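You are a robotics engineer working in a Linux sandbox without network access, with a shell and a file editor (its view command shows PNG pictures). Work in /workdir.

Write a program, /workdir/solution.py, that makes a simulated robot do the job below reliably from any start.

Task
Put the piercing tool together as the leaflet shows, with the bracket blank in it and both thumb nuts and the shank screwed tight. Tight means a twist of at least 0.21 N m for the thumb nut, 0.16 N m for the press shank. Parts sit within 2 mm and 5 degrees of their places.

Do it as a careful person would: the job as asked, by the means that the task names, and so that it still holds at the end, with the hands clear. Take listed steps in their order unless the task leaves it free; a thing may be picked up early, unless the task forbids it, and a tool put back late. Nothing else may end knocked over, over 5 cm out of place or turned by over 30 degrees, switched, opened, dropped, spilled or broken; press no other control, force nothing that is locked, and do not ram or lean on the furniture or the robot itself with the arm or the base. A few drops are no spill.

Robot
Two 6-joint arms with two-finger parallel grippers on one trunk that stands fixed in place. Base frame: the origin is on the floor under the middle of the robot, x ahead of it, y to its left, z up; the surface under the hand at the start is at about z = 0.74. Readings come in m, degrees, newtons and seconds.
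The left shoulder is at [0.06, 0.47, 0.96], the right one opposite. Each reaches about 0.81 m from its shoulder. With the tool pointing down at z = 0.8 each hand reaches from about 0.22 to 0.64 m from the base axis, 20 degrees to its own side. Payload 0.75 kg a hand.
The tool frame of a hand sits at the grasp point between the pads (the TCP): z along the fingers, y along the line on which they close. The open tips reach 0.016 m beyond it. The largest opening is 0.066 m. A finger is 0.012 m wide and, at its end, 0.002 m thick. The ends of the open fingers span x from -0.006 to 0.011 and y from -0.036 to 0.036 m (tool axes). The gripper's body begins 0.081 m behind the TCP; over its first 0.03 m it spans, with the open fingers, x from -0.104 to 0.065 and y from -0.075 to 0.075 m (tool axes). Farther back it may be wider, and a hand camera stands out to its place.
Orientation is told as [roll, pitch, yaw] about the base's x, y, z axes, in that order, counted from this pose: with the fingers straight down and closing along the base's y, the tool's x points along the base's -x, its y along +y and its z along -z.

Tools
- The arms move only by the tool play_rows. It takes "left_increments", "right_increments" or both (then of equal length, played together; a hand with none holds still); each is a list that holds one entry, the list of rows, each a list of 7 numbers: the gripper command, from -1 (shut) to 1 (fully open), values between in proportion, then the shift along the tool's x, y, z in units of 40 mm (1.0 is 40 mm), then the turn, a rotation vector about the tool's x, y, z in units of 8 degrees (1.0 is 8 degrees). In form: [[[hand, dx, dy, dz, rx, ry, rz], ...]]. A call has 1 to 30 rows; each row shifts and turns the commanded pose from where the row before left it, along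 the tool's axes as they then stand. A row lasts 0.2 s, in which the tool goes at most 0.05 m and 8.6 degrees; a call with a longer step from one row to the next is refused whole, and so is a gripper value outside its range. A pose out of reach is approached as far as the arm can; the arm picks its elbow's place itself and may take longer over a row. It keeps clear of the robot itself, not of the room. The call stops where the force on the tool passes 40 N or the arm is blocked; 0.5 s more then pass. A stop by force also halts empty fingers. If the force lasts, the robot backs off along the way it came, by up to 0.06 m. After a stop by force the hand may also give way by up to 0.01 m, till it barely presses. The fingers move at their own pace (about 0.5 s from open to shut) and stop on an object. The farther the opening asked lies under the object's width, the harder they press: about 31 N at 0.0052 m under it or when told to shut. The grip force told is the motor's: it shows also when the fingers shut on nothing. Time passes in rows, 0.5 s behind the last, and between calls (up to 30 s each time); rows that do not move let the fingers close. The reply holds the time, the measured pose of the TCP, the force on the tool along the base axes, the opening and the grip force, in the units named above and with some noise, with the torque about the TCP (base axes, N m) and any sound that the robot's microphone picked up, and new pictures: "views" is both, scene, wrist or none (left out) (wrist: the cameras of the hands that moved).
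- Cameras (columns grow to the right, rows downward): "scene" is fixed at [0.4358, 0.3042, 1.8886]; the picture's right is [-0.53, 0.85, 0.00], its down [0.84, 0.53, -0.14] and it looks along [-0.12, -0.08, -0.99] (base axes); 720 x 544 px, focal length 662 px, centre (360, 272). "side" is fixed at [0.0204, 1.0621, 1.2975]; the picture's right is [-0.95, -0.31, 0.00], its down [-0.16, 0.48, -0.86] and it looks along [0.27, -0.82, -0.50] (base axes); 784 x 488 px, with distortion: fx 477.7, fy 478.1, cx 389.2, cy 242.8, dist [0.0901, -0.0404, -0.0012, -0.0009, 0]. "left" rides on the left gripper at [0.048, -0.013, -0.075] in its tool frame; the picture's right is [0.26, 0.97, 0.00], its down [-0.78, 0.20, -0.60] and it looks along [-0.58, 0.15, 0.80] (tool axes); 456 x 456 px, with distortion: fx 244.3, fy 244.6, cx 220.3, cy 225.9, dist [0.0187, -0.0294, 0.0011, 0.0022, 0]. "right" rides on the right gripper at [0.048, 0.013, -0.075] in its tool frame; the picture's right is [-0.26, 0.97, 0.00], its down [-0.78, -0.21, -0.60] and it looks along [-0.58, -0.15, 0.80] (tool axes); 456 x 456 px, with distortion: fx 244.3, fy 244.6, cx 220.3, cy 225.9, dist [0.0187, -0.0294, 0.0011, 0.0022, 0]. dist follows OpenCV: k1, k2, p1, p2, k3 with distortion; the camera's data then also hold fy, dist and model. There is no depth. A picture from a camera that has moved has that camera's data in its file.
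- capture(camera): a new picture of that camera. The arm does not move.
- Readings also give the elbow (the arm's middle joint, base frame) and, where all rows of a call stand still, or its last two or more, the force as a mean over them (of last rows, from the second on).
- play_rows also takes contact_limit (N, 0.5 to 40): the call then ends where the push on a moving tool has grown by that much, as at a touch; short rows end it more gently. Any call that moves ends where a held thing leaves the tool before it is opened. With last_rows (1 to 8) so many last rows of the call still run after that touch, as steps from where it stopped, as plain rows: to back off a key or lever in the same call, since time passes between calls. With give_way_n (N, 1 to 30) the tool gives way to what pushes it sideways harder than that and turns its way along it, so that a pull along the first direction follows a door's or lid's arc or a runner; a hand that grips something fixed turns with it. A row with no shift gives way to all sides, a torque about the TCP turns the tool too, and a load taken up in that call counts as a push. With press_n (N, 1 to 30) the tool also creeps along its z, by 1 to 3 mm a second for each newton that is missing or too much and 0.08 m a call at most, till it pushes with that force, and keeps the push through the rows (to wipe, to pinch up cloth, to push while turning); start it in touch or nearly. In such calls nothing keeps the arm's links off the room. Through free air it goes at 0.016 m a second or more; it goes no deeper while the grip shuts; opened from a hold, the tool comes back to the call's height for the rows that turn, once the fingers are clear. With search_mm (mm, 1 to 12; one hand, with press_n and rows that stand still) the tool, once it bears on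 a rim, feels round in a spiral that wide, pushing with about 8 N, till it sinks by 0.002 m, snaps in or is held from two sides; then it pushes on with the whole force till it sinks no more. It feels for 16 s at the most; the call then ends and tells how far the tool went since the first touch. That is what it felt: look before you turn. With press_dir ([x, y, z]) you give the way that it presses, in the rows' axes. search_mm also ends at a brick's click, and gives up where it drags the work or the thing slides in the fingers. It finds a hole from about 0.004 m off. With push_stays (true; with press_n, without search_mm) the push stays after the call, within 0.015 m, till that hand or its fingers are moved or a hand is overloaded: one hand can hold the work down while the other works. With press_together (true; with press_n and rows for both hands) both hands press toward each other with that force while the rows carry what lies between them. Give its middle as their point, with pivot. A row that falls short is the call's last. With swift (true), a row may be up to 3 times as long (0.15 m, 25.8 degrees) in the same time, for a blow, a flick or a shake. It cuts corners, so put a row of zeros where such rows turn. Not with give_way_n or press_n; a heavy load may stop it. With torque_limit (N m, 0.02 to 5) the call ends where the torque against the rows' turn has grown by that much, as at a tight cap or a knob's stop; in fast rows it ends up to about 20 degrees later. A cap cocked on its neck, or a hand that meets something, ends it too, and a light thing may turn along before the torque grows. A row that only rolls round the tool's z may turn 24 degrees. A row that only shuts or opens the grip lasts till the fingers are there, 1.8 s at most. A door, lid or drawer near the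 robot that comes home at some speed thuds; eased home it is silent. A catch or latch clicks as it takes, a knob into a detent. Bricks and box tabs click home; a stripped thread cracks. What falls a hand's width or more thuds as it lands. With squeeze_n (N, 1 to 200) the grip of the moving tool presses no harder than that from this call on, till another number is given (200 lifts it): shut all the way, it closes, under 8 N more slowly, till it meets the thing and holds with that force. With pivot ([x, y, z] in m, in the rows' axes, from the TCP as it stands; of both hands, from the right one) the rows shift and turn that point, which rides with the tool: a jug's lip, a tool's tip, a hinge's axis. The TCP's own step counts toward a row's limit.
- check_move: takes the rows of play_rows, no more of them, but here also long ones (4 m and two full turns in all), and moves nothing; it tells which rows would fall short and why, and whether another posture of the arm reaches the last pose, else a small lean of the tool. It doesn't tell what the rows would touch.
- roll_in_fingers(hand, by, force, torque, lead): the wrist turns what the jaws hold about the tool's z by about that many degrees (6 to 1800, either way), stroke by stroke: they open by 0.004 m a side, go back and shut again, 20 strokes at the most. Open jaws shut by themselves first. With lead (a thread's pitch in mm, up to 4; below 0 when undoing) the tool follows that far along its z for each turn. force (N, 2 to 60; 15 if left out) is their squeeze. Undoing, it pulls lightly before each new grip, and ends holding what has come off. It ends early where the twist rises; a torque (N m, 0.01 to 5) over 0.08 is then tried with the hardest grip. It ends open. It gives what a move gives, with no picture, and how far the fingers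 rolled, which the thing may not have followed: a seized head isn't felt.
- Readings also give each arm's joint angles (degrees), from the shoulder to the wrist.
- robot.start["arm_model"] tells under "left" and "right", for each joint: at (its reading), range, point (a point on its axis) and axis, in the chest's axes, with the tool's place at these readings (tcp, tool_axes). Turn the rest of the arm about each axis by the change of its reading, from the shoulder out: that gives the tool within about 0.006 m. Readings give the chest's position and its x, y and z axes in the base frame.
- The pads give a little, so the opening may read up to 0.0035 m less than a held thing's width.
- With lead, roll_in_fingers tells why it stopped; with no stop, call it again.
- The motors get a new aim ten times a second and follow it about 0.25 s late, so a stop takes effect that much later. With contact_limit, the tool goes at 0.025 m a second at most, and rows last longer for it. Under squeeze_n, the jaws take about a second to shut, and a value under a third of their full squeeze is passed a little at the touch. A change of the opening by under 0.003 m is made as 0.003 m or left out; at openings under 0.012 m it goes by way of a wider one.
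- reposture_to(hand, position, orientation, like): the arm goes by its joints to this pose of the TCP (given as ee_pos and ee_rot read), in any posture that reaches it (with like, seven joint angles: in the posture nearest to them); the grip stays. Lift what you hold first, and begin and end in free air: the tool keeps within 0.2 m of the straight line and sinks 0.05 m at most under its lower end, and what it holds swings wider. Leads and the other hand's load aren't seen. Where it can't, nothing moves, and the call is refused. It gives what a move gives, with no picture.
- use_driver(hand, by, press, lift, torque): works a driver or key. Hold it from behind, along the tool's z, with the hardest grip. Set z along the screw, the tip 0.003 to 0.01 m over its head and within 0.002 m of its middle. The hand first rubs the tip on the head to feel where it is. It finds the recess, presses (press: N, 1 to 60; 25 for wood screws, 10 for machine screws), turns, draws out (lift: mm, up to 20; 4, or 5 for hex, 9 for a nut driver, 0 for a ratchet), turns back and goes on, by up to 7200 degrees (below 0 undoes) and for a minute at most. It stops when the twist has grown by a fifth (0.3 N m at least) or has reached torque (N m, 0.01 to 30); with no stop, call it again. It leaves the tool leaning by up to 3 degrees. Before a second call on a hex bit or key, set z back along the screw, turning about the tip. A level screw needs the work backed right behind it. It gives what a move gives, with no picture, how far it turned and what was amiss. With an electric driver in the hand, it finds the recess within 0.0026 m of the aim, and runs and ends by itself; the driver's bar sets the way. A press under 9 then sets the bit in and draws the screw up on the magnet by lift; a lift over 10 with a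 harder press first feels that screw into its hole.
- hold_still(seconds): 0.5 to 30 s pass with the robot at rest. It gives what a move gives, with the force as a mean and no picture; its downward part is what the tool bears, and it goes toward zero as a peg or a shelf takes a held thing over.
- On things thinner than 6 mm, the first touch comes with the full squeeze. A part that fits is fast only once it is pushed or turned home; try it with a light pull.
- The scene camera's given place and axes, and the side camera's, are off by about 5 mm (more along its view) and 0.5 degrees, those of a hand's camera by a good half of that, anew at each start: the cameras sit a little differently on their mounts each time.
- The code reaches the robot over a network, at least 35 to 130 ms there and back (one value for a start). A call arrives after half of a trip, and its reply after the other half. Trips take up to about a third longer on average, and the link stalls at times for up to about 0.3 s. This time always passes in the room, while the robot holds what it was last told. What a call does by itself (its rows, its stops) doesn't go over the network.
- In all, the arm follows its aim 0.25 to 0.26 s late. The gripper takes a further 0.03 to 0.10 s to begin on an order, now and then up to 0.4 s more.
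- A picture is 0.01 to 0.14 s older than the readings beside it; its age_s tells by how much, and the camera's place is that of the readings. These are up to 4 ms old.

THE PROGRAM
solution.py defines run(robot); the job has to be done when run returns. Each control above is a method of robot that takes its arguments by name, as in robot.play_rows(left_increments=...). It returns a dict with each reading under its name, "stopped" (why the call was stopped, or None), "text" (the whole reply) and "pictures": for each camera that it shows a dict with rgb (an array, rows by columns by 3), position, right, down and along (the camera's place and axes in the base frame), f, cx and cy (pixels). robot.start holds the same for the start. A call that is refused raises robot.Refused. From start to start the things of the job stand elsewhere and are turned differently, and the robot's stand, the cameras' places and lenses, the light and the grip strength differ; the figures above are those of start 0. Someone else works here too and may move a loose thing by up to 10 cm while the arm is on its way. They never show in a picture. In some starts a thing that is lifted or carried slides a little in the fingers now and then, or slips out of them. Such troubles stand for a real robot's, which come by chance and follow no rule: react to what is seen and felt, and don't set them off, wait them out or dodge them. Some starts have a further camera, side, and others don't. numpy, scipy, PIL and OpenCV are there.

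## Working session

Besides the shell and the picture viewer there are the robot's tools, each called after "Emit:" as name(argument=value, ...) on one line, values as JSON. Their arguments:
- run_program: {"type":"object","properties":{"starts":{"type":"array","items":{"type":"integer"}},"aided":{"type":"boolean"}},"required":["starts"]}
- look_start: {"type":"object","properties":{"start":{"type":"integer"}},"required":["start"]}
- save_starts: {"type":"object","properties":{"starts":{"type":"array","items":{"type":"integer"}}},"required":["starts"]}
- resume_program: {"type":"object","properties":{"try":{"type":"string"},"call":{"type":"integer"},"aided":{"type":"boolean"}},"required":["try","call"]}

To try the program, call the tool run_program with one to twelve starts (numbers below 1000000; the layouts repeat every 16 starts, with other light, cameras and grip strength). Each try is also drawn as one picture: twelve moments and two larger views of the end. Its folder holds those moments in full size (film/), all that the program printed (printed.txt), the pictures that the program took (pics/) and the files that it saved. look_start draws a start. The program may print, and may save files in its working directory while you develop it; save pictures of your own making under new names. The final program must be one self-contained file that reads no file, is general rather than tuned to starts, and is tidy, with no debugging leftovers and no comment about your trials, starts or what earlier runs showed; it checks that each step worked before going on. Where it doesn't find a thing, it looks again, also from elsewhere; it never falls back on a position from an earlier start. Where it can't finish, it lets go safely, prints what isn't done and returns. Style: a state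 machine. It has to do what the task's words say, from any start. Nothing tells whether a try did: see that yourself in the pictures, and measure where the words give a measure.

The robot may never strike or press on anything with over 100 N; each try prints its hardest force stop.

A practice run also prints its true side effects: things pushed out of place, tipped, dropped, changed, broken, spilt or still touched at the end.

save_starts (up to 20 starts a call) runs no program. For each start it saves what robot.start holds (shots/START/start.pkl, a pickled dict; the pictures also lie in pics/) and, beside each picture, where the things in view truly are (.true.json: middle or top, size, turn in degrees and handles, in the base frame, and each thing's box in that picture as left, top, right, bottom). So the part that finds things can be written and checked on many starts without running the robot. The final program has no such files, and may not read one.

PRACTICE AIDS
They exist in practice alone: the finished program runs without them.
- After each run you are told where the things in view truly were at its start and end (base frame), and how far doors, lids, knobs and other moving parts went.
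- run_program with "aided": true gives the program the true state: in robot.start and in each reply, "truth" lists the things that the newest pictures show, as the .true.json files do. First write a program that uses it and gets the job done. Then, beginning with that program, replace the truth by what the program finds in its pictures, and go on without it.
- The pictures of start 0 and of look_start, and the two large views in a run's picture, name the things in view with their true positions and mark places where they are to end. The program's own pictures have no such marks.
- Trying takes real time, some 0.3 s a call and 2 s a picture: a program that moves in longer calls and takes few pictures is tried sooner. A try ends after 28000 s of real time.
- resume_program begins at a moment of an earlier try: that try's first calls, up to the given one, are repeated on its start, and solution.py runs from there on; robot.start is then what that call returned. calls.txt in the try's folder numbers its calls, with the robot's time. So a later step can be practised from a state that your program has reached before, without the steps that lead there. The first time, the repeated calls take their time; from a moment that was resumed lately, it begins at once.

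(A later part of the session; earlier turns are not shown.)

View /workdir/v/a.png

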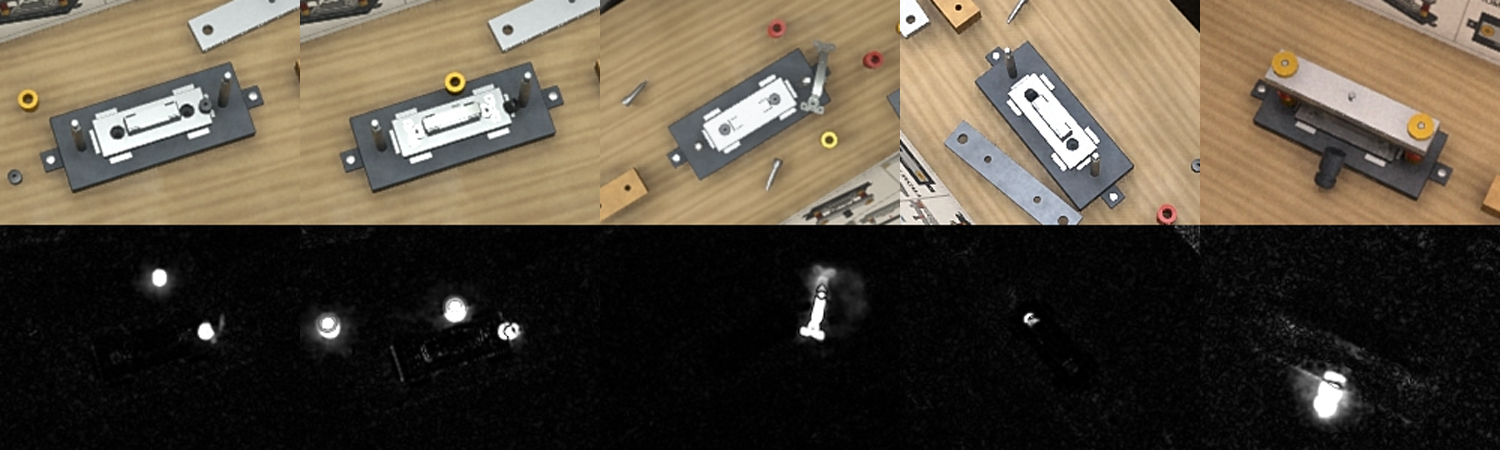

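```bash
cd /workdir && wc -l src/*.py && cat src/s80_job.py
```

```text
   113 src/s10_geometry.py
   115 src/s20_shape.py
   105 src/s25_parts.py
   143 src/s27_kinds.py
    82 src/s30_picture.py
   102 src/s35_fit.py
    82 src/s40_kinematics.py
    17 src/s42_body.py
    91 src/s44_belief.py
   146 src/s45_arm.py
    90 src/s47_hand.py
   198 src/s50_table.py
    83 src/s55_clear.py
   255 src/s60_bench.py
   248 src/s65_plan.py
   194 src/s70_moves.py
   616 src/s80_job.py
  2680 total
# ------------------------------------------------------------------ the job

PLATE_PLAY = spread_of(np.array([0.25, 0.25, 0]), np.array([0, 0, 0.2]))
SLIP = spread_of(np.array([2.5, 0.1, 3]), np.array([0.5, 7, 0.5]))
STIFF, TWIST_MARGIN = 0.15, 0.075  # N m: more than a free thread reads; the wrist's friction and the reading's noise
MOST_TRIES, MOST_MISSES, MOST_STROKES, MOST_STIFF_STROKES, MOST_EARLY_CARRIES = 14, 12, 80, 12, 10


class Job:
    """The state machine: each state is a method that returns the next state, or None at the end."""

    def __init__(self, robot):
        self.bench = Bench(robot)
        self.steps = list(STEPS)
        self.ready = self.giving_up = False
        self.leg = self.spin = self.shift = self.angle = None
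        self.early_carries = 0
        self.begin_step()

    def begin_step(self):
        self.tries = self.searches = self.strokes = self.stiff_strokes = self.pulls = 0
        self.failures, self.misses = [], []
        self.placed = None

    def advance(self, state):
        try:
            return state()
        except (Trouble, self.bench.robot.Refused) as trouble:
            print("Trouble:", trouble)
            self.tries += 1
            if state in (self.pick, self.take, self.slide, self.set_down):
                self.failures.append(self.leg.tool)
            return self.recover if self.tries < MOST_TRIES + 4 else self.report

    # ---- looking around

    def clear_view(self, outward=90 * DEG):
        for hand in self.bench.hands:
            park(self.bench, hand, outward)
        return self.bench.look_from_above()

    def look_at(self, hand, point, distance, shunned=(), slant=0.0):
        """Takes the hand's camera to a view of the point, the other hand out of the way; None if it cannot get there."""
        T = viewpoint(self.bench, hand, point, distance, shunned, slant)
        if T is None:
            return None
        for other in self.bench.hands:
            if other is not hand:
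                park(self.bench, other)
        travel(self.bench, hand, T)
        return self.bench.look(hand)

    def sweep(self, distance, sought=None):
        """Looks with the hands' cameras at the parts of the table that count as unseen, till the sought kind turns up."""
        bench, tried, close = self.bench, np.zeros(MAP_SIZE, bool), distance < 0.3
        for _ in range(14):
            unseen = bench.unseen & ~tried & (cv2.dilate(bench.top.astype(np.uint8), disc(30 * MM)) > 0)
            for kind, margin in ((BASE, 10 * MM), (LEAFLET, 15 * MM)):
                if bench.first(kind):
                    unseen &= ~footprint(bench.first(kind), margin if close else 45 * MM)
            unseen = cv2.morphologyEx(unseen.astype(np.uint8), cv2.MORPH_OPEN, disc(10 * MM))
            area = unseen * cv2.GaussianBlur(unseen.astype(np.float32), (0, 0), 30) * (2 * np.pi * (30 * CELL) ** 2)
            if area.max() < (0.0002 if close else 0.002) or (sought and any(thing.kind is sought for thing in bench.things if thing.parent is bench.room)):
                break
            point = MAP_POINTS[np.unravel_index(area.argmax(), MAP_SIZE)].astype(float)
            tried |= np.linalg.norm(MAP_POINTS - point, axis=2) < 60 * MM
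            view = self.look_at(bench.hands[0 if point[1] > 0 else 1], point, distance)
            if view:
                if bench.first(BASE):
                    view.observe(bench.first(BASE))
                bench.survey(view)

    def find_base(self):
        """Finds the base and the leaflet: from above, with the arms in one stance after another, else with the hands' cameras."""
        bench = self.bench
        for outward in (90 * DEG, 20 * DEG, 55 * DEG):
            view = self.clear_view(outward)
            bench.start_afresh()
            bench.survey(view)
            if bench.first(BASE):
                break
        for kind in (LEAFLET, BASE):
            if not bench.first(kind):
                bench.unseen = WORK_AREA.copy()
                self.sweep((0.4, 0.33, 0.46)[self.tries % 3], kind)
        if not bench.first(BASE):
            raise Trouble("the base is not in sight")
        return self.calibrate

    def calibrate(self):
        """Learns the errors of the arms and their cameras from several sights of the base."""
        bench, base = self.bench, self.bench.first(BASE)
        for hand in reversed(bench.hands):
            poses, sights = [], 0
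            for distance in (0.3, 0.26, 0.22, 0.28, 0.24):
                view = sights < 3 and self.look_at(hand, base.middle, distance + 0.015 * (self.tries % 3), poses)
                if view:
                    poses.append(hand.pose)
                    view.observe_fingers()
                    if view.observe(base, least_share=PLAINLY_SEEN):
                        sights += 1
                        if bench.first(LEAFLET):
                            view.observe(bench.first(LEAFLET))
            if sights < 2:
                raise Trouble("the " + hand.side + " camera does not see the base where it should")
        return self.take_stock

    def take_stock(self):
        bench = self.bench
        view = self.clear_view()
        view.observe(bench.first(BASE))
        bench.clear_map()
        bench.survey(view)
        self.sweep(0.3)
        if any(self.surplus(step.kind) < 0 for step in self.steps if step.kind not in TWINS):
            self.look_again([thing for thing in bench.loose() if self.surplus(thing.kind) > 0 and thing.kind.shape.radius < 40 * MM], 0.22)
        self.ready = True
        self.begin_step()
        return self.choose

    def surplus(self, kind):
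        """How many more of the kind are thought to lie on the table than are still needed."""
        return sum(thing.kind is kind for thing in self.bench.loose()) - sum(step.kind is kind for step in self.steps)

    def look_again(self, doubtful, distance, sought=None):
        """Looks from near by at the doubtful things, and at whatever was odd or hidden."""
        bench = self.bench
        odd = cv2.morphologyEx(bench.strange.astype(np.uint8), cv2.MORPH_OPEN, disc(2 * MM))
        bench.unseen |= WORK_AREA & (cv2.dilate(odd, disc(25 * MM)) > 0)
        for thing in doubtful:
            bench.unseen |= footprint(thing, 25 * MM)
            bench.forget(thing)
        self.sweep(distance, sought)

    def search(self):
        """Looks for a missing part: first among the spare things, then among all that it may be taken for, then everywhere."""
        bench, kind = self.bench, self.steps[0].kind
        self.searches += 1
        if self.searches > 4:
            return self.give_up
        doubtful = [thing for thing in bench.loose() if thing.kind.shape.radius < 2.5 * kind.shape.radius]
        spare = [thing for thing in doubtful if self.surplus(thing.kind) > 0]
        for thing in spare:
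            if TWINS.get(thing.kind) is kind and not thing.examined:
                thing.kind, thing.rest = kind, kind.rests[0]
                return self.choose
        if self.searches > 2:
            bench.unseen = WORK_AREA.copy()
        again = [thing for thing in bench.loose() if thing.kind is kind or thing in (spare if self.searches == 1 else doubtful)]
        self.look_again(again, (0.2, 0.18, 0.27, 0.22)[self.searches - 1] + 0.9 * kind.shape.radius, kind)
        return self.choose

    # ---- getting a part

    def choose(self):
        if not self.steps:
            return self.finish
        bench, step = self.bench, self.steps[0]
        if self.tries >= MOST_TRIES:
            return self.give_up
        bench.survey(self.clear_view())
        self.leg = self.early_leg()
        if self.leg:
            self.early_carries += 1
            return self.pick
        self.tries += 1
        legs = [Planner(bench, thing, step, self.failures).first_leg() for thing in bench.loose() if thing.kind is step.kind]
        self.leg = min(filter(None, legs), key=lambda leg: leg.cost, default=None)
        return self.pick if self.leg else self.search

    def early_leg(self):
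        """A carry that takes a later step's part out of a place where the growing tool would bar the way to it."""
        for thing in self.bench.loose() if self.early_carries < MOST_EARLY_CARRIES else []:
            due = next((k for k, step in enumerate(self.steps) if step.kind is thing.kind), 0)
            leg = due and Planner(self.bench, thing, self.steps[due], self.failures, self.steps[:due]).early_leg()
            if leg:
                return leg
        return None

    def pick(self):
        bench, leg = self.bench, self.leg
        hand, thing, grip = leg.hand, leg.thing, leg.grip
        expected, kind = leg.tool, thing.kind
        hand.set_opening(WIDEST)
        travel(bench, hand, raised(expected, LOOK_RISE))
        view = bench.look(hand)
        view.observe(bench.first(BASE))
        near = [other for other in bench.loose() if length(other.middle - thing.middle) < other.kind.shape.radius + 90 * MM]
        if not bench.examine(view, thing):
            self.failures.append(expected)
            for other in near:
                if not other.examined:
                    bench.forget(other)
            bench.survey(view)
            return self.choose
        for other in near:
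            if other is not thing:
                view.observe(other)
        if (thing.kind is not kind or length(between(expected, leg.tool)[3:]) > 30 * DEG
                or np.isinf(Planner(bench, thing, self.steps[0]).table_costs(hand.side, leg.tool[None], grip)[0])):
            return self.choose
        hand.set_opening(grip.to_take + 3 * MM * bool(leg.skew))
        above = raised(leg.tool, 20 * MM)
        glide(hand, above)
        if not settle(hand, above, 2 * MM) and miss(hand, above)[2] < -2.5 * MM:
            return self.let_be
        return self.slide if isinstance(grip, Press) else self.take

    def take(self):
        hand, thing, grip = self.leg.hand, self.leg.thing, self.leg.grip
        if lower(hand, self.leg.tool, 10 * MM, 5) < 3 * MM and self.bench.look(hand).observe(thing):
            settle(hand, raised(self.leg.tool, -0.5 * MM), 1.2 * MM, 1.2 * MM)
            hand.set_opening(0)
            if hand.grips(grip.width):
                self.take_into_hand()
                return self.drag if grip is thing.kind.ends else self.lift
            hand.set_opening(grip.to_take + 3 * MM * bool(self.leg.skew))
        return self.let_be

    def let_be(self):
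        """Draws back from a part that the fingers did not get round."""
        hand, thing = self.leg.hand, self.leg.thing
        self.failures.append(self.leg.tool)
        hand.bias = np.zeros(6)
        glide(hand, raised(hand.pose, LOOK_RISE))
        thing.lay(self.bench.room, thing.rest, thing.place, 4, 5)
        return self.choose

    def slide(self):
        """Presses the fingertips on a part that no grip can get at, and slides it into the open."""
        bench, leg = self.bench, self.leg
        hand, thing = leg.hand, leg.thing
        bench.look(hand).observe(thing)
        settle(hand, raised(leg.tool, 5 * MM), 0.8 * MM, 2 * MM)
        way = way_into_the_open(bench, hand, thing)
        lower(hand, raised(leg.tool, -9 * MM), 3 * MM, 3)
        pressing = raised(hand.pose, -4 * hand.softness())
        hand.follow([hand.reading_at(shifted(pressing, share * way)) for share in np.linspace(0, 1, 8)], 3 * MM)
        hand.bias = np.zeros(6)
        glide(hand, raised(hand.pose, LOOK_RISE))
        hand.set_opening(WIDEST)
        bench.forget(thing)
        bench.survey(bench.look(hand))
        return self.choose

    def take_into_hand(self):
        """The fingers have shut: they have centred the part and laid it square to themselves."""
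        leg = self.leg
        hand, thing, spot = leg.hand, leg.thing, carry(leg.grasp, leg.grip.pad)
        local = thing.seen_from(hand)[0] @ leg.spin
        R = rot_exp(np.cross(local[:3, :3] @ leg.grasp[:3, 1], [0, 1, 0])) @ local[:3, :3]
        local = pose(R, carry(local, spot) * [1, 0, 1] - R @ spot)
        thing.put(hand, local, carried_spread(lever(local[:3, 3] - leg.grip.pad), spread_of(np.array([0.6, 0.3, 0.6]), np.array([1, 2, 1]))))
        hand.hold(thing)

    def watch_held(self, view):
        """Sees how the part now sits in the fingers."""
        thing = view.hand.held
        pivot = lever(thing.local[:3, 3] - self.leg.grip.pad)
        thing.loosen(carried_spread(pivot, spread_of(0.05, 0.15)))
        return any(view.observe(thing, carried_spread(pivot, scale * SLIP)) for scale in (1, 6))

    def drag(self):
        hand, thing = self.leg.hand, self.leg.thing
        drag_nearer(self.bench, hand, shoulder_load(hand.joints, hand.payload) - 1.5)
        thing.lay(self.bench.room, thing.rest, thing.place, 4, 5)
        self.let_go(35 * MM)
        return self.choose

    def lift(self):
        hand = self.leg.hand
        for limit in (LIFTING_LIMIT, LIFTING_LIMIT - 0.6, LIFTING_LIMIT - 1.2):
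            if shoulder_load(hand.joints, hand.payload) > limit:
                drag_nearer(self.bench, hand, limit - 0.2)
            start = hand.pose
            glide(hand, raised(start, 16 * MM), 5 * MM)
            if hand.pose[2, 3] - start[2, 3] > 7 * MM:
                break
            hand.bias = np.zeros(6)
            glide(hand, start)
        else:
            raise Trouble("the " + hand.held.kind.name + " does not come off the table")
        if not self.watch_held(self.bench.look(hand)):
            raise Trouble("the " + hand.held.kind.name + " is not seen in the fingers")
        return self.set_down if self.leg.stop else self.bring

    def let_go(self, rise):
        hand = self.leg.hand
        hand.set_opening(self.leg.grip.to_let_go)
        hand.hold(None)
        hand.rest()
        glide(hand, raised(hand.pose, rise), 8 * MM)

    def set_down(self):
        bench, leg = self.bench, self.leg
        hand, thing = leg.hand, leg.thing
        planner = Planner(bench, thing, self.steps[0])
        if np.isinf(planner.stop_pose(leg, leg.stop)[0]):
            leg.stop = planner.way_out(leg)
        goal = planner.stop_pose(leg, leg.stop)[1]

        def over_table(height):
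            T = goal @ leg.hold
            return raised(T, TABLE + height - carry(T @ thing.local, thing.kind.shape.corners)[:, 2].min())

        travel(bench, hand, over_table(15 * MM))
        view = bench.look(hand)
        view.observe(bench.first(BASE))
        self.watch_held(view)
        glide(hand, over_table(6 * MM))
        lower(hand, raised(goal @ leg.hold, -6 * MM), 4 * MM, thing.kind.weight + 3)
        thing.lay(bench.room, leg.stop[0], leg.stop[0].place_of(hand.pose @ inverse(leg.hold)), *((4, 5) if leg.pivoted else (1.5, 2)))
        self.let_go(35 * MM)
        return self.give_up if self.giving_up else self.choose

    # ---- fitting it

    @property
    def seat(self):
        return self.bench.seat_of(self.steps[0])

    def tool_over_seat(self, height):
        return raised(self.seat @ self.spin, height) @ inverse(self.leg.thing.local)

    def watch_tool(self, view):
        """Sees where the base and the larger parts on it are from here; the plates have some play."""
        base = self.bench.first(BASE)
        view.observe(base)
        for thing in self.bench.things:
            if thing.parent is base and thing is not self.placed and thing.kind in (DIE_PLATE, PUNCH_PLATE, TOP_PLATE, NUT):
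                thing.loosen(PLATE_PLAY * (thing.kind is not NUT))
                view.observe(thing)

    def bring(self):
        bench, hand, thing, step = self.bench, self.leg.hand, self.leg.thing, self.steps[0]
        costs = Planner(bench, thing, step).seat_costs(hand.side, self.leg.grip, inverse(thing.local)[None], -1 * MM)[0]
        if np.isinf(costs.min()):
            raise Trouble("the " + thing.kind.name + " cannot be brought to its seat as it is held")
        self.spin, self.misses = spins(thing.kind, True)[costs.argmin()], []
        travel(bench, hand, shifted(self.tool_over_seat(step.entry + HOVER), step.outside * self.seat[:3, 0]))
        return self.line_up

    def line_up(self):
        hand, step = self.leg.hand, self.steps[0]
        if len(self.misses) >= MOST_MISSES:
            raise Trouble("the " + step.name + " does not go in")
        self.shift, sights = likeliest_hole(self.misses), 0
        for _ in range(3):
            view = self.bench.look(hand)
            self.watch_tool(view)
            sights += self.watch_held(view)
            if self.leg.pivoted:
                raise Trouble("the " + step.kind.name + " has turned in the fingers")
            goal = shifted(self.tool_over_seat(step.entry + 3 * MM), self.shift)
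            near = length(miss(hand, goal)[:2]) < 2.5 * MM and length(miss(hand, goal)) < 5 * MM
            settle(hand, goal, 0.5 * MM, 2 * MM)
            if near and sights:
                break
        if not sights:
            raise Trouble("the " + step.kind.name + " is not seen in the fingers")
        return self.insert

    def insert(self):
        """Lowers the part into its guide, and sees that it went in rather than gave way in the fingers."""
        hand, thing, step = self.leg.hand, self.leg.thing, self.steps[0]
        depth, before = min(5 * MM, step.entry - step.drop), thing.local
        left = lower(hand, shifted(self.tool_over_seat(step.entry - depth), self.shift), 3 * MM, thing.kind.weight + 4)
        self.watch_held(self.bench.look(hand))
        corners = thing.kind.shape.corners
        given = (carry(hand.pose @ thing.local, corners) - carry(hand.pose @ before, corners))[:, 2].max()
        if step.torque:
            return self.start_thread
        return self.back_off if left + max(given - 1.5 * MM, 0) >= 2 * MM or self.leg.pivoted else self.push_home

    def push_home(self):
        hand, weight, drop = self.leg.hand, self.leg.thing.kind.weight, self.steps[0].drop
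        if lower(hand, self.tool_over_seat(drop + 2 * MM), 10 * MM, weight + 8) >= 2 * MM:
            return self.back_off
        left = lower(hand, self.tool_over_seat(drop or -5 * MM), 3.5 * MM, weight + 3)
        return self.release if left < (2 if drop else 7) * MM else self.back_off

    def back_off(self):
        hand, step = self.leg.hand, self.steps[0]
        landed = -miss(hand, self.tool_over_seat(step.entry))
        if abs(landed[2]) < 3 * MM:
            self.bench.note_touch(self.leg.thing, self.bench.fitted(step.host), landed[2] + 0.5 * MM)
        self.misses.append(landed)
        glide(hand, raised(hand.pose, max(0, -landed[2]) + 5 * MM), 6 * MM)
        return self.line_up

    def leave_on_seat(self, height, off=np.zeros(6)):
        base, self.placed = self.bench.first(BASE), self.leg.thing
        spread = spread_of(np.array([0.6, 0.6, 0.15 + height / MM]), np.array([0.1, 0.1, 0.4]))
        self.placed.put(base, inverse(base.pose) @ raised(nudged(self.seat, off), height), spread)
        self.leg.hand.hold(None)

    def release(self):
        self.leave_on_seat(0)
        self.let_go(self.steps[0].entry + HOVER)
        return self.check

    # ---- screwing it down

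    def tool_on_screw(self, angle):
        """The tool's pose on the part, turned clockwise about the screw's axis."""
        return raised(self.seat @ self.spin @ pose(rot_z(-angle)), 3.5 * MM) @ self.leg.grasp

    def swing_to(self, angle):
        """Turns the hand about the screw: by the wrist alone if the tool is upright, else with the whole arm."""
        hand, start, self.angle = self.leg.hand, self.angle, angle
        if tilt_of(self.leg.grasp) < 1 * DEG:
            return hand.roll(angle - start)
        angles = np.linspace(start, angle, int(abs(angle - start) / (8 * DEG)) + 2)
        path, bias = np.array([hand.reading_at(self.tool_on_screw(angle)) for angle in angles]), hand.bias
        stopped = hand.follow(path[1:] + (hand.joints - path[0]) * (hand.grip < -0.9))
        hand.bias = bias
        return stopped

    def start_thread(self):
        """Turns the part onto its thread and tries it with a light pull, before the fingers let go of it."""
        hand, thing = self.leg.hand, self.leg.thing
        lower(hand, self.tool_over_seat(0), 3 * MM, thing.kind.weight + 3)
        landed = -miss(hand, self.tool_over_seat(self.steps[0].entry))
        self.angle = self.pulls = self.stiff_strokes = 0
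        self.swing_to(min(120 * DEG, room_to_turn(self.bench, hand, self.tool_on_screw, thing)[1]))
        if comes_up(hand, 3):
            self.misses.append(landed)
            glide(hand, raised(hand.pose, max(0, -landed[2]) + 3 * MM), 6 * MM)
            return self.line_up
        self.leave_on_seat(4 * MM)
        return self.turn

    def turn(self):
        """One stroke, in bits that get short as the twist rises; it ends before slipping fingers can creep off the part."""
        hand, grip = self.leg.hand, self.leg.grip
        needed = self.steps[0].torque + TWIST_MARGIN + 0.1 * np.sin(tilt_of(hand.pose))
        start, end, peak = self.angle, room_to_turn(self.bench, hand, self.tool_on_screw, self.placed)[1], 0.0
        while self.angle < end - 1 * DEG and peak < needed and hand.grips(grip.width + 1 * MM):
            if self.swing_to(min(end, self.angle + (8 if peak > STIFF or self.stiff_strokes else 20) * DEG)):
                break
            if hand.twist > STIFF:
                peak = max(peak, hand.twist - 0.07)
                hand.rest(3)
                peak = max(peak, hand.twist)
            if peak > STIFF:
                end = min(end, self.angle + 40 * DEG)
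            elif self.angle - start > 45 * DEG:
                self.pulls = self.stiff_strokes = 0
        self.strokes += 1
        self.stiff_strokes += peak > STIFF
        self.pulls += peak >= needed
        done = self.pulls >= 2 or self.stiff_strokes >= MOST_STIFF_STROKES or self.strokes % MOST_STROKES == 0
        slipped_off = hand.opening < grip.width - 6 * MM
        if not slipped_off:
            hand.set_opening(grip.to_take)
        if done or slipped_off:
            self.leave_screw()
            return self.check if done else self.return_to_screw
        return self.regrip

    def leave_screw(self):
        glide(self.leg.hand, raised(self.leg.hand.pose, 30 * MM), 8 * MM)

    def regrip(self):
        hand, grip = self.leg.hand, self.leg.grip
        start, end = room_to_turn(self.bench, hand, self.tool_on_screw, self.placed)
        hand.relax()
        if self.swing_to(max(start, end - 90 * DEG) if self.stiff_strokes else start):
            raise Trouble("the hand does not turn back")
        self.watch_tool(self.bench.look(hand))
        goal = self.tool_on_screw(self.angle)
        if length(miss(hand, goal)) < 9 * MM:
            settle(hand, goal, (1.2 if self.stiff_strokes else 1.8) * MM, 2.2 * MM, 8)
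            hand.set_opening(0)
            if hand.grips(grip.width):
                hand.relax()
                return self.turn
            hand.set_opening(grip.to_take)
        raise Trouble("the fingers miss the " + self.placed.kind.name)

    def reach_round_placed(self, height, opening):
        """Brings the open fingers down round the part, which sits that high over its seat; returns the way left."""
        hand, step = self.leg.hand, self.steps[0]

        def tool(rise):
            return raised(self.seat @ self.spin, height + rise) @ self.leg.grasp

        hand.set_opening(opening)
        travel(self.bench, hand, shifted(tool(30 * MM), step.outside * self.seat[:3, 0]))
        self.watch_tool(self.bench.look(hand))
        settle(hand, tool(30 * MM if step.torque else 14 * MM), 1.5 * MM, 3 * MM)
        return lower(hand, tool(0), 10 * MM if step.torque else 5 * MM, 5)

    def return_to_screw(self):
        self.angle = 0
        if self.reach_round_placed(3.5 * MM, self.leg.grip.to_take) > 4 * MM:
            raise Trouble("the fingers land on the " + self.placed.kind.name)
        return self.regrip

    # ---- checking, recovering and ending

    def check(self):
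        """Measures how the part sits; looks again from other sides before it calls that wrong."""
        bench, hand, thing, step = self.bench, self.leg.hand, self.placed, self.steps[0]
        poses, off = [], None
        for spread in (spread_of(np.array([1.2, 1.2, 2]), 2), spread_of(np.array([2, 2, 5]), 5), spread_of(np.array([4, 4, 9]), 8)):
            view = self.look_at(hand, thing.middle, 0.12 + 0.6 * thing.kind.shape.radius, poses, 45 * DEG)
            if view:
                poses.append(hand.pose)
                self.watch_tool(view)
                if view.observe(thing, spread):
                    off = between(self.seat, thing.pose)
                    if length(off[:2]) < 2 * MM and -2.8 * MM < off[2] < 2.2 * MM and tilt_of(thing.pose) < 4 * DEG:
                        if step.torque and self.pulls < 2:
                            break
                        self.leave_on_seat(0, off * [1, 1, 0, 0, 0, not thing.kind.round])
                        self.steps.pop(0)
                        self.begin_step()
                        return self.choose
        self.tries += 1
        if self.tries > MOST_TRIES:
            return self.give_up
        if off is not None and step.torque and length(off[:2]) < 2.5 * MM:
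            self.pulls, self.stiff_strokes = min(self.pulls, 1), min(self.stiff_strokes, 1)
            return self.return_to_screw
        if off is not None and length(off[:2]) > 15 * MM:
            return self.lose_placed
        return self.take_back

    def take_back(self):
        """Takes a part that sits wrong, or is not seen, off its seat; if the fingers find nothing there, it has fallen."""
        hand, thing, grip, step = self.leg.hand, self.placed, self.leg.grip, self.steps[0]
        height = np.clip(between(self.seat, thing.pose)[2], step.drop, step.entry)
        self.reach_round_placed(height, min(grip.to_take + 4 * MM, WIDEST))
        hand.set_opening(max(grip.width - 8 * MM, 0))
        if hand.opening < grip.width - 4.5 * MM:
            self.let_go(step.entry + HOVER)
            return self.lose_placed
        thing.put(hand, inverse(self.leg.grasp), carried_spread(lever(inverse(self.leg.grasp)[:3, 3] - grip.pad), SLIP))
        hand.hold(thing)
        self.placed = None
        if not comes_up(hand, 4):
            return self.release
        glide(hand, raised(hand.pose, step.entry - height + HOVER), 5 * MM)
        self.watch_held(self.bench.look(hand))
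        self.leg.stop = Planner(self.bench, thing, step, self.failures).way_out(self.leg)
        return self.set_down

    def lose_placed(self):
        self.bench.forget(self.placed)
        self.placed = None
        return self.choose

    def recover(self):
        """Gets the hands into free air, and a part that is still held back onto the table."""
        bench = self.bench
        for hand in bench.hands:
            hand.rest()
            thing = hand.held
            if thing and hand.opening < self.leg.grip.width - 5 * MM:
                if self.leg.stop is None and length((thing.pose - self.seat)[:2, 3]) < 8 * MM:
                    self.leave_on_seat(0)
                else:
                    bench.forget(thing)
                    hand.hold(None)
            if not hand.held and hand.grip < 0 and self.leg:
                hand.set_opening(self.leg.grip.to_let_go)
            hand.bias = np.zeros(6)
            if not any(Route(bench, hand).rise() for _ in range(2)) and hand.held:
                return self.leave_here
            if hand.held:
                self.leg.stop = Planner(bench, thing, self.steps[0], self.failures).way_out(self.leg)
                return self.set_down
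        if self.giving_up or self.tries > MOST_TRIES:
            return self.give_up
        return self.check if self.placed else self.choose if self.ready else self.find_base

    def leave_here(self):
        """Lowers a part that the arm cannot raise till it rests, and lets go of it."""
        hand, thing = self.leg.hand, self.leg.thing
        height = carry(thing.pose, thing.kind.shape.corners)[:, 2].min() - TABLE
        hand.bias = np.zeros(6)
        lower(hand, raised(hand.pose, -height - 5 * MM), 6 * MM, thing.kind.weight + 3)
        if length((thing.pose - self.seat)[:2, 3]) < 15 * MM:
            return self.release
        thing.lay(self.bench.room, thing.rest, thing.place, 6, 8)
        self.let_go(35 * MM)
        return self.give_up if self.giving_up else self.choose

    def give_up(self):
        self.giving_up = True
        return self.recover if any(hand.held for hand in self.bench.hands) else self.finish

    def finish(self):
        for hand in self.bench.hands:
            park(self.bench, hand)
        return self.report

    def report(self):
        if self.steps:
            print("Not done:", ", ".join(step.name for step in self.steps))
        else:
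            print("The piercing tool is together, with the nuts and the shank tight.")


def footprint(thing, margin):
    mask = np.zeros(MAP_SIZE, np.uint8)
    fill_hull(mask, (carry(thing.pose, thing.kind.shape.corners)[:, :2] - MAP_CORNER) / CELL)
    return cv2.dilate(mask, disc(margin)) > 0


def run(robot):
    job = Job(robot)
    state = job.find_base
    while state:
        state = job.advance(state)
```

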